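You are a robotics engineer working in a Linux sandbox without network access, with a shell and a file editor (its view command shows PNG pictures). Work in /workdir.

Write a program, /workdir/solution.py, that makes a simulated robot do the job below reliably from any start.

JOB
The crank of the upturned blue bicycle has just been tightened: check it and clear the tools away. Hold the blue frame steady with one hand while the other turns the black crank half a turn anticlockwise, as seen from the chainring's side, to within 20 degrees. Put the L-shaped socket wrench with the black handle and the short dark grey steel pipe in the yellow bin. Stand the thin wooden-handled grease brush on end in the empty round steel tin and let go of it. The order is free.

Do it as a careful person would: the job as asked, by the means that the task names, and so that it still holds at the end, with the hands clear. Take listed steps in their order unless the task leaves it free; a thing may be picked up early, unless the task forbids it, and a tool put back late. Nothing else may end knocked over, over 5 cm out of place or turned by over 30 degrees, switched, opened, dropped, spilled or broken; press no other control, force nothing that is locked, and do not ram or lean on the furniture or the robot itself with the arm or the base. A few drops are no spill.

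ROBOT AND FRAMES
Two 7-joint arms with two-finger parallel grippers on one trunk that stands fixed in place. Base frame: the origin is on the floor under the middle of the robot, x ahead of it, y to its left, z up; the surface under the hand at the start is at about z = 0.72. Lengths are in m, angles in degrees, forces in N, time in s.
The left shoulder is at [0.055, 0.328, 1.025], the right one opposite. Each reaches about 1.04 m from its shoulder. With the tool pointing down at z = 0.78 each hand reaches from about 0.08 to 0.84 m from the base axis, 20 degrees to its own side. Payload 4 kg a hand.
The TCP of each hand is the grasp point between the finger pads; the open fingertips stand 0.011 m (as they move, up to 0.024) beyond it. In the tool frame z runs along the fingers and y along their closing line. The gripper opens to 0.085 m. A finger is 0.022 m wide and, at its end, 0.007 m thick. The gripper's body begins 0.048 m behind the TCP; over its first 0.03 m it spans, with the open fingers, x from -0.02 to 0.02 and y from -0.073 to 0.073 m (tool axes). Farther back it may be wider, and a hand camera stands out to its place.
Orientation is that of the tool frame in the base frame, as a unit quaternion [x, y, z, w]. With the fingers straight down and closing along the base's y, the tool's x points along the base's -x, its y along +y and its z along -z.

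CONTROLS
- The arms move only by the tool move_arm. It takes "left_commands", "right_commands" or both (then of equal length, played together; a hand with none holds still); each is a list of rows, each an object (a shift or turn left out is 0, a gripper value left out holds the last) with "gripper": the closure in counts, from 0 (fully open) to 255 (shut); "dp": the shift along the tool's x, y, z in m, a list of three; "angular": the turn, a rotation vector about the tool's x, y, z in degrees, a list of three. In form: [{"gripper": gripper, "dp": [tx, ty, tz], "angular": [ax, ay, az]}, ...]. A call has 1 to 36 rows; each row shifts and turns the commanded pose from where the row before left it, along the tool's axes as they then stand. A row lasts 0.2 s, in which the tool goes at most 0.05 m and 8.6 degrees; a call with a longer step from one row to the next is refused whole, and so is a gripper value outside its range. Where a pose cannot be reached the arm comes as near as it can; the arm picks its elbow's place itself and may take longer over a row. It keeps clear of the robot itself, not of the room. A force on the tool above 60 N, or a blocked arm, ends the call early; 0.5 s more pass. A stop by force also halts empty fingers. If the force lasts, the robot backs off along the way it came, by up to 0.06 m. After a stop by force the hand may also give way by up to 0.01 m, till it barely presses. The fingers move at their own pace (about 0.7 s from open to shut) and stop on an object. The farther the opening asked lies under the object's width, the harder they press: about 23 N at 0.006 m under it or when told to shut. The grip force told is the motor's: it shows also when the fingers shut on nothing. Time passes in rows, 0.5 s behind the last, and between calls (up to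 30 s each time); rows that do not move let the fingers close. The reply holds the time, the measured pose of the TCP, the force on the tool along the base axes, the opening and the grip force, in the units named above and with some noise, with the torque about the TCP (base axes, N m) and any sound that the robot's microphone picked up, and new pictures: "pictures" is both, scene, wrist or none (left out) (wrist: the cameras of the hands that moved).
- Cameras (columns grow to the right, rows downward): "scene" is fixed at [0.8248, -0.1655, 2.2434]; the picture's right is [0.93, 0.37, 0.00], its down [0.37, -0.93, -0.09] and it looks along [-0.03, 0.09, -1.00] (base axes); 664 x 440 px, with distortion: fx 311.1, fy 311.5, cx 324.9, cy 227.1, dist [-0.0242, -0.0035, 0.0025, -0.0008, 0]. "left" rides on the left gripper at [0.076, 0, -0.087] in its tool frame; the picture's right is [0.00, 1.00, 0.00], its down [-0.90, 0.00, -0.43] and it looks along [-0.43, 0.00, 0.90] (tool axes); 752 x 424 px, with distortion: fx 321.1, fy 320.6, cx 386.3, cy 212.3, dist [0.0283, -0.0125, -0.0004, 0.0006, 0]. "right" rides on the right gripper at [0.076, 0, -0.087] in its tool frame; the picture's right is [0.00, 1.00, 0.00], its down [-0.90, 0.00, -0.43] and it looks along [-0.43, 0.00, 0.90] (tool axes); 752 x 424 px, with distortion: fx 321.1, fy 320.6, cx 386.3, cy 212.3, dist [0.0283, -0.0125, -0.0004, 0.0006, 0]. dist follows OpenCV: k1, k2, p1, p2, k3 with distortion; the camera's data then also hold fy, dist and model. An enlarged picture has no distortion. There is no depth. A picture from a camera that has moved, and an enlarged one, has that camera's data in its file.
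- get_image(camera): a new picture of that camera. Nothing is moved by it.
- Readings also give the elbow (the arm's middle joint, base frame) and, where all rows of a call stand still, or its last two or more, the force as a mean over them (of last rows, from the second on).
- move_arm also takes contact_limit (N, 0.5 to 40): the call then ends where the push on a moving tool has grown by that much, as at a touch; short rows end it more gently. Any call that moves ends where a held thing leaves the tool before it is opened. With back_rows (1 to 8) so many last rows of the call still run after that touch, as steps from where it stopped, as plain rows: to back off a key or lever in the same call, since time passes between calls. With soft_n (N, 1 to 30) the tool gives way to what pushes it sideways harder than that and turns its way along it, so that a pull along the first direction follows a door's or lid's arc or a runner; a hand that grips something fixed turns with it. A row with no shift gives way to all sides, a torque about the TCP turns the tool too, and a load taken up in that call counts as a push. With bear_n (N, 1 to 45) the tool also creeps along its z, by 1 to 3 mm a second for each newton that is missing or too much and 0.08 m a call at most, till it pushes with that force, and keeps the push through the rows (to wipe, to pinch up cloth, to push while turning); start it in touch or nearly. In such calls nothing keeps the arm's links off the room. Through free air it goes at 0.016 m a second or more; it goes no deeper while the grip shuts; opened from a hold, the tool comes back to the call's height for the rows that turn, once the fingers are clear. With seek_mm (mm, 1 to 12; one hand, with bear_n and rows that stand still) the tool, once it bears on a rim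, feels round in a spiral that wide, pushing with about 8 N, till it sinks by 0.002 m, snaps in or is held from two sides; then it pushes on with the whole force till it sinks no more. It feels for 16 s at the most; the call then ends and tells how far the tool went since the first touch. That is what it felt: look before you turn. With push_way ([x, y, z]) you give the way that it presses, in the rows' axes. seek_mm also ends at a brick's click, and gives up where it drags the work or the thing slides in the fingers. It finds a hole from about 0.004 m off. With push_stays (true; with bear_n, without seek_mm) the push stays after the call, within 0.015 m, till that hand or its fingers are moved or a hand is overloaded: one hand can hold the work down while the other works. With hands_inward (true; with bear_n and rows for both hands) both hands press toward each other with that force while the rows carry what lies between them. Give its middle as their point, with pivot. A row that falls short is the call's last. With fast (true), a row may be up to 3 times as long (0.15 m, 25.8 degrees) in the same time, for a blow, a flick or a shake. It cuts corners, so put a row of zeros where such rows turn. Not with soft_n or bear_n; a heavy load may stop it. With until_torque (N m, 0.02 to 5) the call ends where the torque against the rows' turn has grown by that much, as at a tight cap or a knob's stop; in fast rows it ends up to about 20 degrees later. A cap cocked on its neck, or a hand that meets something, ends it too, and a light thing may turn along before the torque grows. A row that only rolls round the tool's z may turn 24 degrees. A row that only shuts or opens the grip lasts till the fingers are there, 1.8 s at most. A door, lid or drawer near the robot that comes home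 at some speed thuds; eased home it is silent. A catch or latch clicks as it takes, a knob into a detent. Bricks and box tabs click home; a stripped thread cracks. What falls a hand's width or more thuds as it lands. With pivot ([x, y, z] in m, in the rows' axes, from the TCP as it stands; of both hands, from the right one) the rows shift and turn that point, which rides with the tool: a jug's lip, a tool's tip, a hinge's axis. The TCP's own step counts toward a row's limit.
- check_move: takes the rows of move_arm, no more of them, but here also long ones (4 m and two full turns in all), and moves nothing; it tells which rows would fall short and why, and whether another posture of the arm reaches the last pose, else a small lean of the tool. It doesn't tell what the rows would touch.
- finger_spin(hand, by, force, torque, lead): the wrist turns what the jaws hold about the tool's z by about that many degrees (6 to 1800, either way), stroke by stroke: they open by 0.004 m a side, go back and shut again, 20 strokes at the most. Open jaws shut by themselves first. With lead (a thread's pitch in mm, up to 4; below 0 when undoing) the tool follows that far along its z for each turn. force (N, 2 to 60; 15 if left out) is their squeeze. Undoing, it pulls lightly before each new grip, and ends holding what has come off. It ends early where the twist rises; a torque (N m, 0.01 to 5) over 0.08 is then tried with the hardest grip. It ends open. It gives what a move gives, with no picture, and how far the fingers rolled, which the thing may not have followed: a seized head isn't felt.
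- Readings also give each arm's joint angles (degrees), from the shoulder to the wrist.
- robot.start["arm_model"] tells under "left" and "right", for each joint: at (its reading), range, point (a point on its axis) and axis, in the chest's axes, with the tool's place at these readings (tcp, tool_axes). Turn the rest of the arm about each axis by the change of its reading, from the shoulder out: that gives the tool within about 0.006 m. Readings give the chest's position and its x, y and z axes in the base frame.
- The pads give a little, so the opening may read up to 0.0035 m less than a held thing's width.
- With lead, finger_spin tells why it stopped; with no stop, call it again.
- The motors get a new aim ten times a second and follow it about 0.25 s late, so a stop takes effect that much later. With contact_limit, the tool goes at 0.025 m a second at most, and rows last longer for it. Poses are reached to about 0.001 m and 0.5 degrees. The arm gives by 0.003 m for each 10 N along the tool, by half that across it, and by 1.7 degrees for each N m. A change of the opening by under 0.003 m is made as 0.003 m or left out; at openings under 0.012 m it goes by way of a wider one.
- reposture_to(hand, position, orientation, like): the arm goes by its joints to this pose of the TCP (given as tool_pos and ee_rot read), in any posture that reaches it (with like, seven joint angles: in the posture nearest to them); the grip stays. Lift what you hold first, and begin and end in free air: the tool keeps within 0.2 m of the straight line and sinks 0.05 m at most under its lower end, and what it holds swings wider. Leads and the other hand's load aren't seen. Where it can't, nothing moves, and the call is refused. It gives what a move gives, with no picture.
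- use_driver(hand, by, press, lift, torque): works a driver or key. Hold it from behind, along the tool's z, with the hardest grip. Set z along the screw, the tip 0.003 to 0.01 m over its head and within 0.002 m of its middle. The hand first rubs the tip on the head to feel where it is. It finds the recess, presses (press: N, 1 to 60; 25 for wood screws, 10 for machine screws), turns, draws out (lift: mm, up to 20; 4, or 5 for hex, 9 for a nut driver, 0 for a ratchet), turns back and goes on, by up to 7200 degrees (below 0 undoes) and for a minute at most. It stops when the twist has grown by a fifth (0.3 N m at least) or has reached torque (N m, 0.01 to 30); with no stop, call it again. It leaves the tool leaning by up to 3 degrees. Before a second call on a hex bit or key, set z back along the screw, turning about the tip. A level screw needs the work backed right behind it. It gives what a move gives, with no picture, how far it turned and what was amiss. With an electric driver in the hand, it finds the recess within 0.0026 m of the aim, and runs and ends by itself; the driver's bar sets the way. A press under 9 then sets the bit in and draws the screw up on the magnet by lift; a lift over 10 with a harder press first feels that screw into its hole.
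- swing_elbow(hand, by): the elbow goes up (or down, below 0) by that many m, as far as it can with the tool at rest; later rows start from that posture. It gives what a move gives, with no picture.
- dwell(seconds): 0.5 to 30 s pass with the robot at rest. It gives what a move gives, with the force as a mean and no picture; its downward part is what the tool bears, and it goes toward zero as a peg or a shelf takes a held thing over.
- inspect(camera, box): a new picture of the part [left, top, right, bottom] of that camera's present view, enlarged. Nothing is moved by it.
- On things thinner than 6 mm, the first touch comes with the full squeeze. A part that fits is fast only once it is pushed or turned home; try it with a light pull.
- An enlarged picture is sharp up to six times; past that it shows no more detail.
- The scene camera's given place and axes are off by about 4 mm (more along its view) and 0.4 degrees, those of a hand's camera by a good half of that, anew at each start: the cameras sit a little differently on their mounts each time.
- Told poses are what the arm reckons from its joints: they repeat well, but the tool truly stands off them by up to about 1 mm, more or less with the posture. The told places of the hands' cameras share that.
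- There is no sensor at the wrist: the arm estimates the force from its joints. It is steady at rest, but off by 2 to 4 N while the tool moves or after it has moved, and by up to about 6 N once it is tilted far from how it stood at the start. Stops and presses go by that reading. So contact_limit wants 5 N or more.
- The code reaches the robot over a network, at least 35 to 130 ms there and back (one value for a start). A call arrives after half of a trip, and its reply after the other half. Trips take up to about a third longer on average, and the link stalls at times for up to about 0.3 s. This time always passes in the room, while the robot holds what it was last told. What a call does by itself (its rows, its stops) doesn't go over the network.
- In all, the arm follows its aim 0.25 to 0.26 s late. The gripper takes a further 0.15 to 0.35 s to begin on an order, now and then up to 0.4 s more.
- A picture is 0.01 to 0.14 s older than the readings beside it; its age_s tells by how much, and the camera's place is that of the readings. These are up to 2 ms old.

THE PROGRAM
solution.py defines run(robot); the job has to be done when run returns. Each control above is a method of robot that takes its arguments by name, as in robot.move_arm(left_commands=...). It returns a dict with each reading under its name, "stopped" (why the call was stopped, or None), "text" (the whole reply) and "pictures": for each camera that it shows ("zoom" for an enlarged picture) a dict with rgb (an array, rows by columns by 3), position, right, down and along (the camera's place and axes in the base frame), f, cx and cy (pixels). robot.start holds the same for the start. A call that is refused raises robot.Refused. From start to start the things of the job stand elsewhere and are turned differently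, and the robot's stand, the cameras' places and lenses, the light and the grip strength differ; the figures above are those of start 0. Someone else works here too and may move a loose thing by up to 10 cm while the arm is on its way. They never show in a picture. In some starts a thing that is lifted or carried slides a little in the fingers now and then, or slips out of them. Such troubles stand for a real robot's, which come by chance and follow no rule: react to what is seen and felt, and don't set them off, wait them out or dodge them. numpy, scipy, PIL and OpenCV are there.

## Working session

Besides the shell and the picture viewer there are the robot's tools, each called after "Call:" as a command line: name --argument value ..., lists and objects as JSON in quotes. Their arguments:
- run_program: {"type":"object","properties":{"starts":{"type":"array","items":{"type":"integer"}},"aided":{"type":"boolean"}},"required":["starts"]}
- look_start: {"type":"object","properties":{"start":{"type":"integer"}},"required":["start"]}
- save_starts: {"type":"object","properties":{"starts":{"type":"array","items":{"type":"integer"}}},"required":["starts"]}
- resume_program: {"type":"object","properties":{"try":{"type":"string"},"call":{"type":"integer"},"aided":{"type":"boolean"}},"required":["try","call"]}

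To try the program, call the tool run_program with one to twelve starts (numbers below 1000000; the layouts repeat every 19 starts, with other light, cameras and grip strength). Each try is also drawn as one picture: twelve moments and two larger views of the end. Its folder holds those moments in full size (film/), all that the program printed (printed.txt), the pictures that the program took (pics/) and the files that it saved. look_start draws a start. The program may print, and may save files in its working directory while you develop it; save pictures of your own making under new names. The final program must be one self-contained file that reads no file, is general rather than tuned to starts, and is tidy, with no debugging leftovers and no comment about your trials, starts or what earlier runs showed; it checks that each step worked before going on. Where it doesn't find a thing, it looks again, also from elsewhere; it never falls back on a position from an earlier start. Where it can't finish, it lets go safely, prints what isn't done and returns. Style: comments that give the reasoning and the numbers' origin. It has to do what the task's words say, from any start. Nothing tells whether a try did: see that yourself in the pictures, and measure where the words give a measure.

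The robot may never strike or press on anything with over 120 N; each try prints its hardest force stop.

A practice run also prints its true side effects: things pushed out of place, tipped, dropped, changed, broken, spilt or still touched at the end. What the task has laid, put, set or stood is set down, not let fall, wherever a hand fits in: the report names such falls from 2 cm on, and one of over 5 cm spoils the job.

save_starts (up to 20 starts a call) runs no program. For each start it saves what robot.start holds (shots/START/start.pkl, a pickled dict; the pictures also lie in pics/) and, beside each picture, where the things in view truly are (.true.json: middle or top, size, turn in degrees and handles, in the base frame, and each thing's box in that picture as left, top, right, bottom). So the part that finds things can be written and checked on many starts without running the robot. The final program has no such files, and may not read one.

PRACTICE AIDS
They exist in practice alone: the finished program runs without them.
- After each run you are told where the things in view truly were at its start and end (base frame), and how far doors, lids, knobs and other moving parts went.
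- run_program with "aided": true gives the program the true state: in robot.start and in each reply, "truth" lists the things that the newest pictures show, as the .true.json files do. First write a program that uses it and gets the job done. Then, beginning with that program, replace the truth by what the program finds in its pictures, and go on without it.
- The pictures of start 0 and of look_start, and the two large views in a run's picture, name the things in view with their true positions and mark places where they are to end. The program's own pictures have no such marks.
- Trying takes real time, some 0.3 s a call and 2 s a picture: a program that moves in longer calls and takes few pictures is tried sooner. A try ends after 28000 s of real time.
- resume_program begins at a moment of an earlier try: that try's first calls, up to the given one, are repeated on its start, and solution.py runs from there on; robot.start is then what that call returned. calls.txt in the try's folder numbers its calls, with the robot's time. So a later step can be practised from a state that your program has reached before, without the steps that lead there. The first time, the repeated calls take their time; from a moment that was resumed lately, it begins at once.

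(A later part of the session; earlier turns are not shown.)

Call:
run_program --starts '[1046,1047,1048,1049,1050,1051,1052,1053,1054,1055]'

```text
start 1046: the program ran to its end; ended at 454 s after 192 calls; force stops 0; side effects: none; picture: runs/041_start1046/film.png
truly, at the start (base frame, m): bicycle frame middle [0.969, 0.11, 1.018], turned -90.0 degrees; crank middle [0.914, 0.061, 1.289], turned to -0.5 degrees (shut 0.0, open 360.0); socket wrench middle [0.753, -0.122, 0.73], turned -168.0 degrees; spares bin middle [0.447, 0.428, 0.782], turned 165.0 degrees; steel pipe middle [0.797, -0.184, 0.732], turned -157.0 degrees; grease brush middle [0.496, -0.09, 0.727], turned -147.0 degrees; open tin middle [0.304, -0.306, 0.757], turned -25.0 degrees
truly, at the end (base frame, m): bicycle frame middle [0.969, 0.11, 1.018], turned -90.0 degrees; crank middle [0.91, 0.083, 1.278], turned to 179.1 degrees (shut 0.0, open 360.0); socket wrench middle [0.435, 0.437, 0.734], turned -105.0 degrees; spares bin middle [0.447, 0.428, 0.782], turned 165.0 degrees; steel pipe middle [0.412, 0.444, 0.747], turned -107.0 degrees; grease brush middle [0.281, -0.34, 0.807], turned 65.0 degrees; open tin middle [0.299, -0.312, 0.757], turned -24.0 degrees; black bicycle middle [0.516, 0.876, 1.161], turned -90.0 degrees; pedal middle [0.363, -0.741, 0.73], turned -10.0 degrees
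truly, parts that move: crank turns from 0 (shut) to 360 (open) degrees: -0.5 at the start, -1.4 to 179.1 on the way, 179.1 at the end; chain turns from -100 (shut) to 100 (open) degrees: 8.6 at the start, 4.6 to 8.6 on the way, 4.6 at the end; chain turns from -100 (shut) to 100 (open) degrees: 4.4 at the start, 4.4 to 4.6 on the way, 4.6 at the end; chain turns from -100 (shut) to 100 (open) degrees: 8.6 at the start, 8.6 to 8.8 on the way, 8.8 at the end; rear derailleur turns from -14 (shut) to 14 (open) degrees: -0.4 at the start, -1 to -0.4 on the way, -1 at the end; chain turns from -100 (shut) to 100 (open) degrees: -7.9 at the start, -7.9 to -7.9 on the way, -7.9 at the end; chain turns from -100 (shut) to 100 (open) degrees: 13.7 at the start, 13.7 to 13.7 on the way, 13.7 at the end; chain turns from -100 (shut) to 100 (open) degrees: 3.9 at the start, 3.6 to 3.9 on the way, 3.6 at the end
Looking again: the right hand cannot bring the steel pipe into the yellow bin.
Each step is seen to be done.

start 1047: the program ran to its end; ended at 359 s after 148 calls; force stops 0; side effects: none; picture: runs/041_start1047/film.png
truly, at the start (base frame, m): bicycle frame middle [0.969, 0.06, 1.018], turned -90.0 degrees; crank middle [0.914, 0.011, 1.289], turned to -0.5 degrees (shut 0.0, open 360.0); socket wrench middle [0.753, -0.172, 0.73], turned -168.0 degrees; spares bin middle [0.375, 0.339, 0.782], turned 88.0 degrees; steel pipe middle [0.797, -0.234, 0.732], turned -157.0 degrees; grease brush middle [0.34, -0.021, 0.727], turned 85.0 degrees; open tin middle [0.561, -0.169, 0.757], turned -4.0 degrees
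truly, at the end (base frame, m): bicycle frame middle [0.969, 0.06, 1.018], turned -90.0 degrees; crank middle [0.91, 0.033, 1.278], turned to 180.3 degrees (shut 0.0, open 360.0); socket wrench middle [0.371, 0.341, 0.734], turned 1.0 degrees; spares bin middle [0.375, 0.339, 0.782], turned 88.0 degrees; steel pipe middle [0.363, 0.334, 0.746], turned 177.0 degrees; grease brush middle [0.549, -0.206, 0.807], turned 64.0 degrees; open tin middle [0.559, -0.174, 0.757], turned -2.0 degrees; black bicycle middle [0.516, 0.826, 1.161], turned -90.0 degrees
truly, parts that move: crank turns from 0 (shut) to 360 (open) degrees: -0.5 at the start, -0.9 to 180.3 on the way, 180.3 at the end; lower fork legs slides from 0 (shut) to 35 (open) mm: 0.5 at the start, 0.4 to 0.5 on the way, 0.4 at the end; rear derailleur turns from -14 (shut) to 14 (open) degrees: -0.4 at the start, -0.4 to -0.4 on the way, -0.4 at the end; chain turns from -100 (shut) to 100 (open) degrees: 13.7 at the start, 13.7 to 13.7 on the way, 13.7 at the end; chain turns from -100 (shut) to 100 (open) degrees: -7.9 at the start, -7.9 to -7.9 on the way, -7.9 at the end; chain turns from -100 (shut) to 100 (open) degrees: 3.9 at the start, 3.6 to 3.9 on the way, 3.6 at the end; chain turns from -100 (shut) to 100 (open) degrees: 4.4 at the start, 4.4 to 4.5 on the way, 4.5 at the end; chain turns from -100 (shut) to 100 (open) degrees: -7.2 at the start, -7.3 to -7.2 on the way, -7.3 at the end
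Each step is seen to be done.

start 1048: the program ran to its end; ended at 508 s after 222 calls; force stops 0; side effects: none; picture: runs/041_start1048/film.png
truly, at the start (base frame, m): bicycle frame middle [0.969, 0.06, 1.018], turned -90.0 degrees; crank middle [0.914, 0.011, 1.289], turned to -0.5 degrees (shut 0.0, open 360.0); socket wrench middle [0.753, -0.172, 0.73], turned -168.0 degrees; spares bin middle [0.332, 0.256, 0.782], turned 101.0 degrees; steel pipe middle [0.797, -0.234, 0.732], turned -157.0 degrees; grease brush middle [0.389, 0.02, 0.727], turned -177.0 degrees; open tin middle [0.426, -0.352, 0.757], turned -159.0 degrees
truly, at the end (base frame, m): bicycle frame middle [0.969, 0.06, 1.018], turned -90.0 degrees; crank middle [0.91, 0.033, 1.277], turned to 181.3 degrees (shut 0.0, open 360.0); socket wrench middle [0.337, 0.271, 0.734], turned -168.0 degrees; spares bin middle [0.332, 0.256, 0.782], turned 101.0 degrees; steel pipe middle [0.332, 0.301, 0.747], turned 7.0 degrees; grease brush middle [0.41, -0.389, 0.807], turned 63.0 degrees; open tin middle [0.424, -0.358, 0.757], turned -160.0 degrees; black bicycle middle [0.516, 0.826, 1.161], turned -90.0 degrees
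truly, parts that move: crank turns from 0 (shut) to 360 (open) degrees: -0.5 at the start, -0.9 to 181.3 on the way, 181.3 at the end; lower fork legs slides from 0 (shut) to 35 (open) mm: 0.5 at the start, 0.4 to 0.5 on the way, 0.4 at the end; rear derailleur turns from -14 (shut) to 14 (open) degrees: -0.4 at the start, -0.9 to -0.4 on the way, -0.9 at the end; chain turns from -100 (shut) to 100 (open) degrees: 13.7 at the start, 13.7 to 13.7 on the way, 13.7 at the end; chain turns from -100 (shut) to 100 (open) degrees: 4.4 at the start, 4.4 to 4.5 on the way, 4.5 at the end; chain turns from -100 (shut) to 100 (open) degrees: -7.9 at the start, -7.9 to -7.9 on the way, -7.9 at the end; chain turns from -100 (shut) to 100 (open) degrees: 3.9 at the start, 3.6 to 3.9 on the way, 3.6 at the end; chain turns from -100 (shut) to 100 (open) degrees: -3.3 at the start, -3.8 to -3.3 on the way, -3.8 at the end
Looking again: the left hand did not get to its place (out of reach).
Each step is seen to be done.

start 1049: the program ran to its end; ended at 399 s after 170 calls; force stops 0; side effects: none; picture: runs/041_start1049/film.png
truly, at the start (base frame, m): bicycle frame middle [0.969, 0.11, 1.018], turned -90.0 degrees; crank middle [0.914, 0.061, 1.289], turned to -0.5 degrees (shut 0.0, open 360.0); socket wrench middle [0.753, -0.122, 0.73], turned -168.0 degrees; spares bin middle [0.375, 0.346, 0.782], turned -30.0 degrees; steel pipe middle [0.797, -0.184, 0.732], turned -157.0 degrees; grease brush middle [0.459, 0.013, 0.727], turned -123.0 degrees; open tin middle [0.419, -0.215, 0.757], turned 64.0 degrees
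truly, at the end (base frame, m): bicycle frame middle [0.969, 0.11, 1.018], turned -90.0 degrees; crank middle [0.91, 0.083, 1.278], turned to 178.5 degrees (shut 0.0, open 360.0); socket wrench middle [0.362, 0.357, 0.734], turned -121.0 degrees; spares bin middle [0.375, 0.346, 0.782], turned -30.0 degrees; steel pipe middle [0.335, 0.359, 0.746], turned -121.0 degrees; grease brush middle [0.456, -0.207, 0.807], turned -163.0 degrees; open tin middle [0.423, -0.215, 0.757], turned 64.0 degrees; black bicycle middle [0.516, 0.876, 1.161], turned -90.0 degrees; pedal middle [0.363, -0.741, 0.73], turned -10.0 degrees
truly, parts that move: crank turns from 0 (shut) to 360 (open) degrees: -0.5 at the start, -1.4 to 178.5 on the way, 178.5 at the end; chain turns from -100 (shut) to 100 (open) degrees: 8.6 at the start, -9.1 to 8.6 on the way, -9.1 at the end; chain turns from -100 (shut) to 100 (open) degrees: 4.4 at the start, 4.4 to 4.6 on the way, 4.6 at the end; chain turns from -100 (shut) to 100 (open) degrees: 8.6 at the start, 8.6 to 8.8 on the way, 8.8 at the end; rear derailleur turns from -14 (shut) to 14 (open) degrees: -0.4 at the start, -1 to -0.4 on the way, -1 at the end; chain turns from -100 (shut) to 100 (open) degrees: -7.9 at the start, -7.9 to -7.9 on the way, -7.9 at the end; chain turns from -100 (shut) to 100 (open) degrees: 13.7 at the start, 13.7 to 13.7 on the way, 13.7 at the end; chain turns from -100 (shut) to 100 (open) degrees: 3.9 at the start, 3.6 to 3.9 on the way, 3.6 at the end
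Looking again: the grease brush is no longer where it was.
Each step is seen to be done.

start 1050: the program ran to its end; ended at 396 s after 168 calls; force stops 0; side effects: none; picture: runs/041_start1050/film.png
truly, at the start (base frame, m): bicycle frame middle [0.969, 0.11, 1.018], turned -90.0 degrees; crank middle [0.914, 0.061, 1.289], turned to -0.5 degrees (shut 0.0, open 360.0); socket wrench middle [0.753, -0.122, 0.73], turned -168.0 degrees; spares bin middle [0.35, 0.373, 0.782], turned 115.0 degrees; steel pipe middle [0.797, -0.184, 0.732], turned -157.0 degrees; grease brush middle [0.338, -0.078, 0.727], turned 23.0 degrees; open tin middle [0.431, -0.343, 0.757], turned -88.0 degrees
truly, at the end (base frame, m): bicycle frame middle [0.969, 0.11, 1.018], turned -90.0 degrees; crank middle [0.91, 0.083, 1.278], turned to 178.9 degrees (shut 0.0, open 360.0); socket wrench middle [0.349, 0.39, 0.734], turned -156.0 degrees; spares bin middle [0.35, 0.373, 0.782], turned 115.0 degrees; steel pipe middle [0.337, 0.413, 0.747], turned -159.0 degrees; grease brush middle [0.415, -0.378, 0.807], turned 61.0 degrees; open tin middle [0.429, -0.348, 0.757], turned -89.0 degrees; pedal middle [0.363, -0.741, 0.73], turned -10.0 degrees
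truly, parts that move: crank turns from 0 (shut) to 360 (open) degrees: -0.5 at the start, -1.4 to 178.9 on the way, 178.9 at the end; chain turns from -100 (shut) to 100 (open) degrees: 8.6 at the start, -3.5 to 8.6 on the way, -3.5 at the end; chain turns from -100 (shut) to 100 (open) degrees: 4.4 at the start, 4.4 to 4.6 on the way, 4.6 at the end; chain turns from -100 (shut) to 100 (open) degrees: 8.6 at the start, 8.6 to 8.8 on the way, 8.8 at the end; rear derailleur turns from -14 (shut) to 14 (open) degrees: -0.4 at the start, -1 to -0.4 on the way, -1 at the end; chain turns from -100 (shut) to 100 (open) degrees: -7.9 at the start, -7.9 to -7.4 on the way, -7.4 at the end; chain turns from -100 (shut) to 100 (open) degrees: 13.7 at the start, 13.7 to 13.7 on the way, 13.7 at the end; chain turns from -100 (shut) to 100 (open) degrees: 3.9 at the start, 3.6 to 3.9 on the way, 3.6 at the end
Each step is seen to be done.

start 1051: the program ran to its end; ended at 504 s after 219 calls; force stops 0; side effects: none; picture: runs/041_start1051/film.png
truly, at the start (base frame, m): bicycle frame middle [0.969, 0.06, 1.018], turned -90.0 degrees; crank middle [0.914, 0.011, 1.289], turned to -0.5 degrees (shut 0.0, open 360.0); socket wrench middle [0.753, -0.172, 0.73], turned -168.0 degrees; spares bin middle [0.315, 0.044, 0.782], turned 91.0 degrees; steel pipe middle [0.797, -0.234, 0.732], turned -157.0 degrees; grease brush middle [0.286, -0.38, 0.727], turned 44.0 degrees; open tin middle [0.575, -0.12, 0.757], turned -60.0 degrees
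truly, at the end (base frame, m): bicycle frame middle [0.969, 0.06, 1.018], turned -90.0 degrees; crank middle [0.91, 0.033, 1.278], turned to 179.1 degrees (shut 0.0, open 360.0); socket wrench middle [0.316, 0.06, 0.734], turned -179.0 degrees; spares bin middle [0.315, 0.044, 0.782], turned 91.0 degrees; steel pipe middle [0.322, 0.083, 0.748], turned 1.0 degrees; grease brush middle [0.584, -0.083, 0.808], turned -111.0 degrees; open tin middle [0.575, -0.116, 0.757], turned -61.0 degrees; black bicycle middle [0.516, 0.826, 1.161], turned -90.0 degrees
truly, parts that move: crank turns from 0 (shut) to 360 (open) degrees: -0.5 at the start, -1.4 to 179.1 on the way, 179.1 at the end; lower fork legs slides from 0 (shut) to 35 (open) mm: 0.5 at the start, 0.3 to 0.5 on the way, 0.3 at the end; rear derailleur turns from -14 (shut) to 14 (open) degrees: -0.4 at the start, -0.4 to -0.4 on the way, -0.4 at the end; chain turns from -100 (shut) to 100 (open) degrees: 13.7 at the start, 13.7 to 13.7 on the way, 13.7 at the end; chain turns from -100 (shut) to 100 (open) degrees: -7.9 at the start, -7.9 to -7.9 on the way, -7.9 at the end; chain turns from -100 (shut) to 100 (open) degrees: 3.9 at the start, 3.6 to 3.9 on the way, 3.6 at the end; chain turns from -100 (shut) to 100 (open) degrees: 4.4 at the start, 4.4 to 4.6 on the way, 4.6 at the end; chain turns from -100 (shut) to 100 (open) degrees: -3.3 at the start, -3.9 to -3.3 on the way, -3.9 at the end
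Looking again: the grease brush left the fingers.
Looking again: the grease brush left the fingers.
Each step is seen to be done.

start 1052: the program ran to its end; ended at 383 s after 164 calls; force stops 0; side effects: none; picture: runs/041_start1052/film.png
truly, at the start (base frame, m): bicycle frame middle [0.969, 0.11, 1.018], turned -90.0 degrees; crank middle [0.914, 0.061, 1.289], turned to -0.5 degrees (shut 0.0, open 360.0); socket wrench middle [0.753, -0.122, 0.73], turned -168.0 degrees; spares bin middle [0.414, 0.309, 0.782], turned 148.0 degrees; steel pipe middle [0.797, -0.184, 0.732], turned -157.0 degrees; grease brush middle [0.394, -0.092, 0.727], turned 172.0 degrees; open tin middle [0.28, -0.187, 0.757], turned 70.0 degrees
truly, at the end (base frame, m): bicycle frame middle [0.969, 0.11, 1.018], turned -90.0 degrees; crank middle [0.91, 0.083, 1.278], turned to 180.0 degrees (shut 0.0, open 360.0); socket wrench middle [0.404, 0.319, 0.734], turned -122.0 degrees; spares bin middle [0.414, 0.309, 0.782], turned 148.0 degrees; steel pipe middle [0.381, 0.324, 0.747], turned -129.0 degrees; grease brush middle [0.25, -0.165, 0.807], turned -28.0 degrees; open tin middle [0.278, -0.184, 0.757], turned 71.0 degrees; black bicycle middle [0.516, 0.876, 1.161], turned -90.0 degrees; pedal middle [0.363, -0.741, 0.73], turned -10.0 degrees
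truly, parts that move: crank turns from 0 (shut) to 360 (open) degrees: -0.5 at the start, -1.4 to 180 on the way, 180 at the end; chain turns from -100 (shut) to 100 (open) degrees: 8.6 at the start, -9.1 to 8.6 on the way, -9.1 at the end; chain turns from -100 (shut) to 100 (open) degrees: 4.4 at the start, 4.4 to 4.6 on the way, 4.6 at the end; chain turns from -100 (shut) to 100 (open) degrees: 8.6 at the start, 8.6 to 8.8 on the way, 8.8 at the end; rear derailleur turns from -14 (shut) to 14 (open) degrees: -0.4 at the start, -1 to -0.4 on the way, -1 at the end; chain turns from -100 (shut) to 100 (open) degrees: -7.9 at the start, -7.9 to -7.9 on the way, -7.9 at the end; chain turns from -100 (shut) to 100 (open) degrees: 13.7 at the start, 13.7 to 13.7 on the way, 13.7 at the end; chain turns from -100 (shut) to 100 (open) degrees: 3.9 at the start, 3.6 to 3.9 on the way, 3.6 at the end
Each step is seen to be done.

start 1053: the program ran to its end; ended at 425 s after 185 calls; force stops 0; side effects: none; picture: runs/041_start1053/film.png
truly, at the start (base frame, m): bicycle frame middle [1.019, 0.06, 1.018], turned -90.0 degrees; crank middle [0.964, 0.011, 1.289], turned to -0.5 degrees (shut 0.0, open 360.0); socket wrench middle [0.803, -0.172, 0.73], turned -168.0 degrees; spares bin middle [0.536, 0.377, 0.782], turned -82.0 degrees; steel pipe middle [0.847, -0.234, 0.732], turned -157.0 degrees; grease brush middle [0.382, -0.243, 0.727], turned -83.0 degrees; open tin middle [0.454, -0.032, 0.757], turned 175.0 degrees
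truly, at the end (base frame, m): bicycle frame middle [1.022, 0.061, 1.018], turned -90.0 degrees; crank middle [0.962, 0.033, 1.278], turned to 178.0 degrees (shut 0.0, open 360.0); socket wrench middle [0.537, 0.393, 0.734], turned -172.0 degrees; spares bin middle [0.536, 0.377, 0.782], turned -82.0 degrees; steel pipe middle [0.513, 0.411, 0.736], turned -178.0 degrees; grease brush middle [0.441, 0.005, 0.807], turned -73.0 degrees; open tin middle [0.452, -0.026, 0.757], turned 175.0 degrees; black bicycle middle [0.566, 0.826, 1.161], turned -90.0 degrees
truly, parts that move: crank turns from 0 (shut) to 360 (open) degrees: -0.5 at the start, -1.4 to 178 on the way, 178 at the end; chain turns from -100 (shut) to 100 (open) degrees: 4.4 at the start, 4.4 to 4.5 on the way, 4.5 at the end; chain turns from -100 (shut) to 100 (open) degrees: -3.3 at the start, -3.7 to -3.3 on the way, -3.7 at the end; chain turns from -100 (shut) to 100 (open) degrees: 8.6 at the start, 8.6 to 8.7 on the way, 8.7 at the end; chain turns from -100 (shut) to 100 (open) degrees: 0.8 at the start, 0.8 to 1.2 on the way, 1.2 at the end; chain turns from -100 (shut) to 100 (open) degrees: -4.7 at the start, -4.7 to -4.5 on the way, -4.5 at the end; chain turns from -100 (shut) to 100 (open) degrees: 0.4 at the start, 0.2 to 0.4 on the way, 0.2 at the end; chain turns from -100 (shut) to 100 (open) degrees: -7.2 at the start, -7.2 to -7.2 on the way, -7.2 at the end
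Each step is seen to be done.

start 1054: the program ran to its end; ended at 374 s after 149 calls; force stops 0; side effects: none; picture: runs/041_start1054/film.png
truly, at the start (base frame, m): bicycle frame middle [0.969, 0.11, 1.018], turned -90.0 degrees; crank middle [0.914, 0.061, 1.289], turned to -0.5 degrees (shut 0.0, open 360.0); socket wrench middle [0.753, -0.122, 0.73], turned -168.0 degrees; spares bin middle [0.478, 0.372, 0.782], turned -45.0 degrees; steel pipe middle [0.797, -0.184, 0.732], turned -157.0 degrees; grease brush middle [0.477, -0.194, 0.727], turned 13.0 degrees; open tin middle [0.436, -0.419, 0.757], turned -118.0 degrees
truly, at the end (base frame, m): bicycle frame middle [0.969, 0.11, 1.018], turned -90.0 degrees; crank middle [0.91, 0.083, 1.277], turned to 182.0 degrees (shut 0.0, open 360.0); socket wrench middle [0.467, 0.381, 0.734], turned -136.0 degrees; spares bin middle [0.478, 0.372, 0.782], turned -45.0 degrees; steel pipe middle [0.444, 0.391, 0.747], turned -138.0 degrees; grease brush middle [0.428, -0.455, 0.807], turned 87.0 degrees; open tin middle [0.435, -0.423, 0.757], turned -119.0 degrees; black bicycle middle [0.516, 0.876, 1.161], turned -90.0 degrees; pedal middle [0.363, -0.741, 0.73], turned -10.0 degrees
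truly, parts that move: crank turns from 0 (shut) to 360 (open) degrees: -0.5 at the start, -1.4 to 182 on the way, 182 at the end; chain turns from -100 (shut) to 100 (open) degrees: 8.6 at the start, -3.6 to 8.6 on the way, -3.6 at the end; chain turns from -100 (shut) to 100 (open) degrees: 4.4 at the start, 4.4 to 4.6 on the way, 4.6 at the end; chain turns from -100 (shut) to 100 (open) degrees: 8.6 at the start, 8.6 to 8.8 on the way, 8.8 at the end; rear derailleur turns from -14 (shut) to 14 (open) degrees: -0.4 at the start, -1 to -0.4 on the way, -1 at the end; chain turns from -100 (shut) to 100 (open) degrees: -7.9 at the start, -7.9 to -7.4 on the way, -7.4 at the end; chain turns from -100 (shut) to 100 (open) degrees: 13.7 at the start, 13.7 to 13.7 on the way, 13.7 at the end; chain turns from -100 (shut) to 100 (open) degrees: 3.9 at the start, 3.7 to 3.9 on the way, 3.7 at the end
Each step is seen to be done.

start 1055: the program ran to its end; ended at 400 s after 173 calls; force stops 0; side effects: none; picture: runs/041_start1055/film.png
truly, at the start (base frame, m): bicycle frame middle [0.969, 0.06, 1.018], turned -90.0 degrees; crank middle [0.914, 0.011, 1.289], turned to -0.5 degrees (shut 0.0, open 360.0); socket wrench middle [0.753, -0.172, 0.73], turned -168.0 degrees; spares bin middle [0.338, 0.383, 0.782], turned 115.0 degrees; steel pipe middle [0.797, -0.234, 0.732], turned -157.0 degrees; grease brush middle [0.335, -0.219, 0.727], turned 1.0 degrees; open tin middle [0.435, -0.422, 0.757], turned 25.0 degrees
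truly, at the end (base frame, m): bicycle frame middle [0.969, 0.06, 1.018], turned -90.0 degrees; crank middle [0.91, 0.033, 1.277], turned to 181.1 degrees (shut 0.0, open 360.0); socket wrench middle [0.337, 0.401, 0.734], turned -156.0 degrees; spares bin middle [0.338, 0.383, 0.782], turned 115.0 degrees; steel pipe middle [0.327, 0.419, 0.747], turned -156.0 degrees; grease brush middle [0.419, -0.452, 0.807], turned 56.0 degrees; open tin middle [0.434, -0.423, 0.757], turned 26.0 degrees; black bicycle middle [0.516, 0.826, 1.161], turned -90.0 degrees
truly, parts that move: crank turns from 0 (shut) to 360 (open) degrees: -0.5 at the start, -0.9 to 181.1 on the way, 181.1 at the end; lower fork legs slides from 0 (shut) to 35 (open) mm: 0.5 at the start, 0.4 to 0.5 on the way, 0.4 at the end; rear derailleur turns from -14 (shut) to 14 (open) degrees: -0.4 at the start, -0.4 to -0.4 on the way, -0.4 at the end; chain turns from -100 (shut) to 100 (open) degrees: 13.7 at the start, 13.7 to 13.7 on the way, 13.7 at the end; chain turns from -100 (shut) to 100 (open) degrees: -7.9 at the start, -7.9 to -7.9 on the way, -7.9 at the end; chain turns from -100 (shut) to 100 (open) degrees: 3.9 at the start, 3.9 to 3.9 on the way, 3.9 at the end; chain turns from -100 (shut) to 100 (open) degrees: 4.4 at the start, 4.4 to 4.5 on the way, 4.5 at the end; chain turns from -100 (shut) to 100 (open) degrees: -7.2 at the start, -7.3 to -7.2 on the way, -7.3 at the end
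Looking again: the grease brush left the fingers.
Each step is seen to be done.
```

Call:
run_program --starts '[1056,1057,1058,1059,1060,1061,1062,1063,1064]'

```text
start 1056: the program ran to its end; ended at 405 s after 171 calls; force stops 0; side effects: none; picture: runs/042_start1056/film.png
truly, at the start (base frame, m): bicycle frame middle [0.969, 0.11, 1.018], turned -90.0 degrees; crank middle [0.914, 0.061, 1.289], turned to -0.5 degrees (shut 0.0, open 360.0); socket wrench middle [0.753, -0.122, 0.73], turned -168.0 degrees; spares bin middle [0.303, 0.158, 0.782], turned -165.0 degrees; steel pipe middle [0.797, -0.184, 0.732], turned -157.0 degrees; grease brush middle [0.517, 0.053, 0.727], turned 66.0 degrees; open tin middle [0.332, -0.202, 0.757], turned 78.0 degrees
truly, at the end (base frame, m): bicycle frame middle [0.972, 0.111, 1.018], turned -90.0 degrees; crank middle [0.912, 0.083, 1.278], turned to 178.5 degrees (shut 0.0, open 360.0); socket wrench middle [0.288, 0.157, 0.734], turned -75.0 degrees; spares bin middle [0.303, 0.158, 0.782], turned -165.0 degrees; steel pipe middle [0.262, 0.154, 0.748], turned -77.0 degrees; grease brush middle [0.31, -0.231, 0.807], turned 45.0 degrees; open tin middle [0.33, -0.204, 0.757], turned 78.0 degrees; black bicycle middle [0.516, 0.876, 1.161], turned -90.0 degrees; pedal middle [0.363, -0.741, 0.73], turned -10.0 degrees
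truly, parts that move: crank turns from 0 (shut) to 360 (open) degrees: -0.5 at the start, -1.4 to 178.5 on the way, 178.5 at the end; chain turns from -100 (shut) to 100 (open) degrees: 4.4 at the start, -9 to 4.6 on the way, -9 at the end; rear derailleur turns from -14 (shut) to 14 (open) degrees: -0.4 at the start, -1 to -0.4 on the way, -1 at the end; chain turns from -100 (shut) to 100 (open) degrees: 4.4 at the start, 4.4 to 4.5 on the way, 4.5 at the end; chain turns from -100 (shut) to 100 (open) degrees: -7.9 at the start, -7.9 to -7.9 on the way, -7.9 at the end; chain turns from -100 (shut) to 100 (open) degrees: 13.7 at the start, 13.7 to 13.7 on the way, 13.7 at the end; chain turns from -100 (shut) to 100 (open) degrees: 3.9 at the start, 3.7 to 3.9 on the way, 3.7 at the end; chain turns from -100 (shut) to 100 (open) degrees: 8.6 at the start, 8.6 to 8.7 on the way, 8.7 at the end
Looking again: the grease brush is no longer where it was.
Each step is seen to be done.

start 1057: the program ran to its end; ended at 383 s after 164 calls; force stops 0; side effects: none; picture: runs/042_start1057/film.png
truly, at the start (base frame, m): bicycle frame middle [1.019, 0.06, 1.018], turned -90.0 degrees; crank middle [0.964, 0.011, 1.289], turned to -0.5 degrees (shut 0.0, open 360.0); socket wrench middle [0.803, -0.172, 0.73], turned -168.0 degrees; spares bin middle [0.445, 0.162, 0.782], turned -66.0 degrees; steel pipe middle [0.847, -0.234, 0.732], turned -157.0 degrees; grease brush middle [0.388, -0.062, 0.727], turned -63.0 degrees; open tin middle [0.587, -0.082, 0.757], turned -7.0 degrees
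truly, at the end (base frame, m): bicycle frame middle [1.02, 0.06, 1.018], turned -90.0 degrees; crank middle [0.96, 0.033, 1.278], turned to 179.3 degrees (shut 0.0, open 360.0); socket wrench middle [0.441, 0.175, 0.734], turned -156.0 degrees; spares bin middle [0.445, 0.162, 0.782], turned -66.0 degrees; steel pipe middle [0.424, 0.195, 0.747], turned -158.0 degrees; grease brush middle [0.584, -0.044, 0.807], turned -83.0 degrees; open tin middle [0.586, -0.078, 0.757], turned -8.0 degrees; black bicycle middle [0.566, 0.826, 1.161], turned -90.0 degrees
truly, parts that move: crank turns from 0 (shut) to 360 (open) degrees: -0.5 at the start, -1.4 to 179.3 on the way, 179.3 at the end; chain turns from -100 (shut) to 100 (open) degrees: 4.4 at the start, 4.4 to 4.6 on the way, 4.6 at the end; chain turns from -100 (shut) to 100 (open) degrees: -3.3 at the start, -3.9 to -3.3 on the way, -3.9 at the end; chain turns from -100 (shut) to 100 (open) degrees: 8.6 at the start, 8.6 to 8.8 on the way, 8.8 at the end; chain turns from -100 (shut) to 100 (open) degrees: 0.8 at the start, 0.8 to 1.4 on the way, 1.4 at the end; chain turns from -100 (shut) to 100 (open) degrees: -4.7 at the start, -4.7 to -4.4 on the way, -4.4 at the end; chain turns from -100 (shut) to 100 (open) degrees: 0.4 at the start, 0.1 to 0.4 on the way, 0.1 at the end; chain turns from -100 (shut) to 100 (open) degrees: -7.2 at the start, -7.2 to -7.2 on the way, -7.2 at the end
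Each step is seen to be done.

start 1058: the program ran to its end; ended at 380 s after 152 calls; force stops 0; side effects: none; picture: runs/042_start1058/film.png
truly, at the start (base frame, m): bicycle frame middle [0.969, 0.11, 1.018], turned -90.0 degrees; crank middle [0.914, 0.061, 1.289], turned to -0.5 degrees (shut 0.0, open 360.0); socket wrench middle [0.753, -0.122, 0.73], turned -168.0 degrees; spares bin middle [0.349, 0.0, 0.782], turned 89.0 degrees; steel pipe middle [0.797, -0.184, 0.732], turned -157.0 degrees; grease brush middle [0.373, -0.25, 0.727], turned 115.0 degrees; open tin middle [0.557, -0.034, 0.757], turned -20.0 degrees
truly, at the end (base frame, m): bicycle frame middle [0.969, 0.11, 1.018], turned -90.0 degrees; crank middle [0.91, 0.083, 1.278], turned to 179.7 degrees (shut 0.0, open 360.0); socket wrench middle [0.354, 0.015, 0.734], turned -180.0 degrees; spares bin middle [0.349, 0.0, 0.782], turned 89.0 degrees; steel pipe middle [0.36, 0.015, 0.745], turned -7.0 degrees; grease brush middle [0.554, 0.005, 0.807], turned -90.0 degrees; open tin middle [0.557, -0.028, 0.757], turned -19.0 degrees; black bicycle middle [0.516, 0.876, 1.161], turned -90.0 degrees; pedal middle [0.363, -0.741, 0.73], turned -10.0 degrees
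truly, parts that move: crank turns from 0 (shut) to 360 (open) degrees: -0.5 at the start, -1.4 to 179.7 on the way, 179.7 at the end; chain turns from -100 (shut) to 100 (open) degrees: 8.6 at the start, -9.1 to 8.6 on the way, -9.1 at the end; chain turns from -100 (shut) to 100 (open) degrees: 4.4 at the start, 4.4 to 4.6 on the way, 4.6 at the end; chain turns from -100 (shut) to 100 (open) degrees: 8.6 at the start, 8.6 to 8.8 on the way, 8.8 at the end; rear derailleur turns from -14 (shut) to 14 (open) degrees: -0.4 at the start, -1 to -0.4 on the way, -1 at the end; chain turns from -100 (shut) to 100 (open) degrees: -7.9 at the start, -7.9 to -7.9 on the way, -7.9 at the end; chain turns from -100 (shut) to 100 (open) degrees: 13.7 at the start, 13.7 to 13.7 on the way, 13.7 at the end; chain turns from -100 (shut) to 100 (open) degrees: 3.9 at the start, 3.6 to 3.9 on the way, 3.6 at the end
Each step is seen to be done.

start 1059: the program ran to its end; ended at 415 s after 168 calls; force stops 0; side effects: none; picture: runs/042_start1059/film.png
truly, at the start (base frame, m): bicycle frame middle [0.969, 0.11, 1.018], turned -90.0 degrees; crank middle [0.914, 0.061, 1.289], turned to -0.5 degrees (shut 0.0, open 360.0); socket wrench middle [0.753, -0.122, 0.73], turned -168.0 degrees; spares bin middle [0.438, 0.163, 0.782], turned -20.0 degrees; steel pipe middle [0.797, -0.184, 0.732], turned -157.0 degrees; grease brush middle [0.379, -0.251, 0.727], turned 116.0 degrees; open tin middle [0.471, -0.067, 0.757], turned 34.0 degrees
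truly, at the end (base frame, m): bicycle frame middle [0.969, 0.11, 1.018], turned -90.0 degrees; crank middle [0.91, 0.083, 1.278], turned to 179.5 degrees (shut 0.0, open 360.0); socket wrench middle [0.426, 0.166, 0.734], turned -110.0 degrees; spares bin middle [0.438, 0.163, 0.782], turned -20.0 degrees; steel pipe middle [0.404, 0.181, 0.748], turned -112.0 degrees; grease brush middle [0.462, -0.028, 0.807], turned -71.0 degrees; open tin middle [0.471, -0.06, 0.757], turned 35.0 degrees; black bicycle middle [0.516, 0.876, 1.161], turned -90.0 degrees; pedal middle [0.363, -0.741, 0.73], turned -10.0 degrees
truly, parts that move: crank turns from 0 (shut) to 360 (open) degrees: -0.5 at the start, -1.4 to 179.5 on the way, 179.5 at the end; chain turns from -100 (shut) to 100 (open) degrees: 8.6 at the start, -3.6 to 8.6 on the way, -3.6 at the end; chain turns from -100 (shut) to 100 (open) degrees: 4.4 at the start, 4.4 to 4.6 on the way, 4.6 at the end; chain turns from -100 (shut) to 100 (open) degrees: 8.6 at the start, 8.6 to 8.8 on the way, 8.8 at the end; rear derailleur turns from -14 (shut) to 14 (open) degrees: -0.4 at the start, -1 to -0.4 on the way, -1 at the end; chain turns from -100 (shut) to 100 (open) degrees: -7.9 at the start, -7.9 to -7.4 on the way, -7.4 at the end; chain turns from -100 (shut) to 100 (open) degrees: 13.7 at the start, 13.7 to 13.7 on the way, 13.7 at the end; chain turns from -100 (shut) to 100 (open) degrees: 3.9 at the start, 3.6 to 3.9 on the way, 3.6 at the end
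Each step is seen to be done.

start 1060: the program ran to its end; ended at 368 s after 151 calls; force stops 0; side effects: none; picture: runs/042_start1060/film.png
truly, at the start (base frame, m): bicycle frame middle [0.969, 0.11, 1.018], turned -90.0 degrees; crank middle [0.914, 0.061, 1.289], turned to -0.5 degrees (shut 0.0, open 360.0); socket wrench middle [0.753, -0.122, 0.73], turned -168.0 degrees; spares bin middle [0.413, 0.33, 0.782], turned -86.0 degrees; steel pipe middle [0.797, -0.184, 0.732], turned -157.0 degrees; grease brush middle [0.473, -0.053, 0.727], turned -89.0 degrees; open tin middle [0.376, -0.363, 0.757], turned 178.0 degrees
truly, at the end (base frame, m): bicycle frame middle [0.97, 0.11, 1.018], turned -90.0 degrees; crank middle [0.91, 0.083, 1.278], turned to 180.3 degrees (shut 0.0, open 360.0); socket wrench middle [0.411, 0.335, 0.734], turned 4.0 degrees; spares bin middle [0.413, 0.33, 0.782], turned -86.0 degrees; steel pipe middle [0.396, 0.329, 0.746], turned -176.0 degrees; grease brush middle [0.355, -0.394, 0.807], turned 68.0 degrees; open tin middle [0.373, -0.366, 0.757], turned 179.0 degrees; black bicycle middle [0.516, 0.876, 1.161], turned -90.0 degrees; pedal middle [0.363, -0.741, 0.73], turned -10.0 degrees
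truly, parts that move: crank turns from 0 (shut) to 360 (open) degrees: -0.5 at the start, -1.4 to 180.3 on the way, 180.3 at the end; chain turns from -100 (shut) to 100 (open) degrees: 4.4 at the start, -7.5 to 4.6 on the way, -7.5 at the end; rear derailleur turns from -14 (shut) to 14 (open) degrees: -0.4 at the start, -1 to -0.4 on the way, -1 at the end; chain turns from -100 (shut) to 100 (open) degrees: 4.4 at the start, 4.4 to 4.6 on the way, 4.6 at the end; chain turns from -100 (shut) to 100 (open) degrees: -7.9 at the start, -7.9 to -7.9 on the way, -7.9 at the end; chain turns from -100 (shut) to 100 (open) degrees: 13.7 at the start, 13.7 to 13.7 on the way, 13.7 at the end; chain turns from -100 (shut) to 100 (open) degrees: 8.6 at the start, 8.6 to 8.8 on the way, 8.8 at the end; chain turns from -100 (shut) to 100 (open) degrees: 3.9 at the start, 3.6 to 3.9 on the way, 3.6 at the end
Each step is seen to be done.

start 1061: the program ran to its end; ended at 373 s after 156 calls; force stops 0; side effects: none; picture: runs/042_start1061/film.png
truly, at the start (base frame, m): bicycle frame middle [0.969, 0.06, 1.018], turned -90.0 degrees; crank middle [0.914, 0.011, 1.289], turned to -0.5 degrees (shut 0.0, open 360.0); socket wrench middle [0.753, -0.172, 0.73], turned -168.0 degrees; spares bin middle [0.335, 0.217, 0.782], turned -56.0 degrees; steel pipe middle [0.797, -0.234, 0.732], turned -157.0 degrees; grease brush middle [0.321, -0.144, 0.727], turned -24.0 degrees; open tin middle [0.357, -0.257, 0.757], turned 38.0 degrees
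truly, at the end (base frame, m): bicycle frame middle [0.969, 0.06, 1.018], turned -90.0 degrees; crank middle [0.91, 0.032, 1.277], turned to 182.1 degrees (shut 0.0, open 360.0); socket wrench middle [0.332, 0.228, 0.734], turned -145.0 degrees; spares bin middle [0.335, 0.217, 0.782], turned -56.0 degrees; steel pipe middle [0.319, 0.254, 0.748], turned -147.0 degrees; grease brush middle [0.327, -0.282, 0.807], turned 48.0 degrees; open tin middle [0.353, -0.26, 0.757], turned 39.0 degrees; black bicycle middle [0.516, 0.826, 1.161], turned -90.0 degrees
truly, parts that move: crank turns from 0 (shut) to 360 (open) degrees: -0.5 at the start, -0.9 to 182.1 on the way, 182.1 at the end; lower fork legs slides from 0 (shut) to 35 (open) mm: 0.5 at the start, 0.4 to 0.5 on the way, 0.4 at the end; rear derailleur turns from -14 (shut) to 14 (open) degrees: -0.4 at the start, -1 to -0.4 on the way, -1 at the end; chain turns from -100 (shut) to 100 (open) degrees: 13.7 at the start, 13.7 to 13.7 on the way, 13.7 at the end; chain turns from -100 (shut) to 100 (open) degrees: -7.9 at the start, -7.9 to -7.9 on the way, -7.9 at the end; chain turns from -100 (shut) to 100 (open) degrees: 3.9 at the start, 3.7 to 3.9 on the way, 3.7 at the end; chain turns from -100 (shut) to 100 (open) degrees: 4.4 at the start, 4.4 to 4.5 on the way, 4.5 at the end; chain turns from -100 (shut) to 100 (open) degrees: -3.3 at the start, -3.9 to -3.3 on the way, -3.9 at the end
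Looking again: the steel pipe left the fingers.
Each step is seen to be done.

start 1062: the program ran to its end; ended at 373 s after 156 calls; force stops 0; side effects: none; picture: runs/042_start1062/film.png
truly, at the start (base frame, m): bicycle frame middle [0.969, 0.11, 1.018], turned -90.0 degrees; crank middle [0.914, 0.061, 1.289], turned to -0.5 degrees (shut 0.0, open 360.0); socket wrench middle [0.753, -0.122, 0.73], turned -168.0 degrees; spares bin middle [0.372, 0.31, 0.782], turned -115.0 degrees; steel pipe middle [0.797, -0.184, 0.732], turned -157.0 degrees; grease brush middle [0.369, -0.13, 0.727], turned -177.0 degrees; open tin middle [0.559, -0.114, 0.757], turned 12.0 degrees
truly, at the end (base frame, m): bicycle frame middle [0.969, 0.11, 1.018], turned -90.0 degrees; crank middle [0.91, 0.083, 1.278], turned to 179.2 degrees (shut 0.0, open 360.0); socket wrench middle [0.363, 0.299, 0.734], turned -25.0 degrees; spares bin middle [0.372, 0.31, 0.782], turned -116.0 degrees; steel pipe middle [0.392, 0.362, 0.736], turned -26.0 degrees; grease brush middle [0.563, -0.076, 0.807], turned -94.0 degrees; open tin middle [0.558, -0.109, 0.757], turned 8.0 degrees; black bicycle middle [0.516, 0.876, 1.161], turned -90.0 degrees; pedal middle [0.363, -0.741, 0.73], turned -10.0 degrees
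truly, parts that move: crank turns from 0 (shut) to 360 (open) degrees: -0.5 at the start, -1.4 to 179.2 on the way, 179.2 at the end; chain turns from -100 (shut) to 100 (open) degrees: 8.6 at the start, 3.6 to 8.6 on the way, 3.6 at the end; chain turns from -100 (shut) to 100 (open) degrees: 4.4 at the start, 4.4 to 4.6 on the way, 4.6 at the end; chain turns from -100 (shut) to 100 (open) degrees: 8.6 at the start, 8.6 to 8.8 on the way, 8.8 at the end; rear derailleur turns from -14 (shut) to 14 (open) degrees: -0.4 at the start, -1 to -0.4 on the way, -1 at the end; chain turns from -100 (shut) to 100 (open) degrees: -7.9 at the start, -7.9 to -7.4 on the way, -7.4 at the end; chain turns from -100 (shut) to 100 (open) degrees: 13.7 at the start, 13.7 to 13.7 on the way, 13.7 at the end; chain turns from -100 (shut) to 100 (open) degrees: 3.9 at the start, 3.6 to 3.9 on the way, 3.6 at the end
Each step is seen to be done.

start 1063: the program ran to its end; ended at 395 s after 167 calls; force stops 0; side effects: none; picture: runs/042_start1063/film.png
truly, at the start (base frame, m): bicycle frame middle [0.969, 0.11, 1.018], turned -90.0 degrees; crank middle [0.914, 0.061, 1.289], turned to -0.5 degrees (shut 0.0, open 360.0); socket wrench middle [0.753, -0.122, 0.73], turned -168.0 degrees; spares bin middle [0.311, 0.254, 0.782], turned 19.0 degrees; steel pipe middle [0.797, -0.184, 0.732], turned -157.0 degrees; grease brush middle [0.37, 0.027, 0.727], turned 120.0 degrees; open tin middle [0.525, -0.145, 0.757], turned 103.0 degrees
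truly, at the end (base frame, m): bicycle frame middle [0.969, 0.11, 1.018], turned -90.0 degrees; crank middle [0.91, 0.083, 1.278], turned to 177.9 degrees (shut 0.0, open 360.0); socket wrench middle [0.295, 0.254, 0.734], turned -70.0 degrees; spares bin middle [0.311, 0.254, 0.782], turned 19.0 degrees; steel pipe middle [0.271, 0.232, 0.746], turned -73.0 degrees; grease brush middle [0.547, -0.177, 0.807], turned 117.0 degrees; open tin middle [0.529, -0.149, 0.757], turned 104.0 degrees; black bicycle middle [0.516, 0.876, 1.161], turned -90.0 degrees; pedal middle [0.363, -0.741, 0.73], turned -10.0 degrees
truly, parts that move: crank turns from 0 (shut) to 360 (open) degrees: -0.5 at the start, -1.5 to 178 on the way, 177.9 at the end; chain turns from -100 (shut) to 100 (open) degrees: 8.6 at the start, -3.5 to 8.6 on the way, -3.5 at the end; chain turns from -100 (shut) to 100 (open) degrees: 4.4 at the start, 4.4 to 4.6 on the way, 4.6 at the end; chain turns from -100 (shut) to 100 (open) degrees: 8.6 at the start, 8.6 to 8.8 on the way, 8.8 at the end; rear derailleur turns from -14 (shut) to 14 (open) degrees: -0.4 at the start, -1 to -0.4 on the way, -1 at the end; chain turns from -100 (shut) to 100 (open) degrees: -7.9 at the start, -7.9 to -7.9 on the way, -7.9 at the end; chain turns from -100 (shut) to 100 (open) degrees: 13.7 at the start, 13.7 to 13.7 on the way, 13.7 at the end; chain turns from -100 (shut) to 100 (open) degrees: 3.9 at the start, 3.6 to 3.9 on the way, 3.6 at the end
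Each step is seen to be done.

start 1064: the program ran to its end; ended at 434 s after 180 calls; force stops 0; side effects: none; picture: runs/042_start1064/film.png
truly, at the start (base frame, m): bicycle frame middle [0.969, 0.11, 1.018], turned -90.0 degrees; crank middle [0.914, 0.061, 1.289], turned to -0.5 degrees (shut 0.0, open 360.0); socket wrench middle [0.753, -0.122, 0.73], turned -168.0 degrees; spares bin middle [0.363, 0.399, 0.782], turned -156.0 degrees; steel pipe middle [0.797, -0.184, 0.732], turned -157.0 degrees; grease brush middle [0.515, -0.037, 0.727], turned 100.0 degrees; open tin middle [0.406, -0.388, 0.757], turned 108.0 degrees
truly, at the end (base frame, m): bicycle frame middle [0.97, 0.11, 1.018], turned -90.0 degrees; crank middle [0.91, 0.083, 1.277], turned to 181.6 degrees (shut 0.0, open 360.0); socket wrench middle [0.345, 0.392, 0.734], turned -67.0 degrees; spares bin middle [0.363, 0.399, 0.782], turned -156.0 degrees; steel pipe middle [0.405, 0.431, 0.736], turned -66.0 degrees; grease brush middle [0.399, -0.426, 0.807], turned 77.0 degrees; open tin middle [0.406, -0.393, 0.757], turned 104.0 degrees; black bicycle middle [0.516, 0.876, 1.161], turned -90.0 degrees; pedal middle [0.363, -0.741, 0.73], turned -10.0 degrees
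truly, parts that move: crank turns from 0 (shut) to 360 (open) degrees: -0.5 at the start, -1.4 to 181.6 on the way, 181.6 at the end; chain turns from -100 (shut) to 100 (open) degrees: 4.4 at the start, 4.4 to 4.6 on the way, 4.6 at the end; rear derailleur turns from -14 (shut) to 14 (open) degrees: -0.4 at the start, -1 to -0.4 on the way, -1 at the end; chain turns from -100 (shut) to 100 (open) degrees: 4.4 at the start, 4.4 to 4.6 on the way, 4.6 at the end; chain turns from -100 (shut) to 100 (open) degrees: -7.9 at the start, -7.9 to -7.4 on the way, -7.4 at the end; chain turns from -100 (shut) to 100 (open) degrees: 13.7 at the start, 13.7 to 13.7 on the way, 13.7 at the end; chain turns from -100 (shut) to 100 (open) degrees: 3.9 at the start, 3.6 to 3.9 on the way, 3.6 at the end; chain turns from -100 (shut) to 100 (open) degrees: 8.6 at the start, 8.6 to 8.8 on the way, 8.8 at the end
Looking again: the grease brush left the fingers.
Each step is seen to be done.
```

```bash
cd /workdir && cat runs/042_start1061/printed.txt; sed -n 85,135p runs/042_start1061/calls.txt | cut -c1-220; ls runs/042_start1061 runs/042_start1061/pics | head -90 | tr '\n' ' '
```

```text
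Looking again: the steel pipe left the fingers.
Each step is seen to be done.
85 241.2 s move_arm
86 242.5 s move_arm
87 244.1 s move_arm
88 244.2 s get_image
89 245.6 s move_arm
90 246.6 s move_arm
91 252.2 s move_arm
92 253.2 s move_arm
93 253.3 s get_image
94 260.0 s move_arm
95 261.8 s move_arm
96 262.6 s move_arm
97 265.2 s reposture_to
98 268.3 s reposture_to
99 271.7 s reposture_to
100 271.7 s get_image
101 276.3 s move_arm
102 280.2 s reposture_to
103 282.0 s reposture_to
104 282.8 s move_arm
105 282.9 s get_image
106 289.1 s move_arm
107 289.1 s get_image
108 290.7 s move_arm
109 293.3 s move_arm
110 294.4 s move_arm
111 295.8 s move_arm
112 295.9 s get_image
113 297.5 s move_arm
114 298.3 s move_arm
115 299.8 s move_arm
116 299.9 s get_image
117 301.4 s move_arm
118 305.0 s move_arm
119 306.0 s move_arm
120 306.1 s get_image
121 311.4 s move_arm
122 313.5 s move_arm
123 315.7 s reposture_to
124 318.1 s reposture_to
125 318.2 s get_image
126 320.5 s move_arm
127 322.3 s move_arm
128 323.3 s move_arm
129 326.9 s move_arm
130 328.1 s move_arm
131 328.2 s get_image
132 329.7 s move_arm
133 333.3 s move_arm
134 334.3 s move_arm
135 334.4 s get_image
runs/042_start1061: calls.txt film film.png pics printed.txt solution.py  runs/042_start1061/pics: 000_left.json 000_left.png 000_right.json 000_right.png 000_scene.json 000_scene.png 008_left.json 008_left.png 012_right.json 012_right.png 016_right.json 016_right.png 021_right.json 021_right.png 051_right.json 051_right.png 055_right.json 055_right.png 066_left.json 066_left.png 070_right.json 070_right.png 073_right.json 073_right.png 078_right.json 078_right.png 081_right.json 081_right.png 086_right.json 086_right.png 092_right.json 092_right.png 103_left.json 103_left.png 111_right.json 111_right.png 114_right.json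 114_right.png 119_right.json 119_right.png 125_right.json 125_right.png 133_left.json 133_left.png 139_left.json 139_left.png 141_left.json 141_left.png 146_left.json 146_left.png 151_left.json 151_left.png 155_left.json 155_left.png 161_right.json 161_right.png 167_left.json 167_left.png 172_left.json 172_left.png 187_right.json 187_right.png 190_right.json 190_right.png 
```

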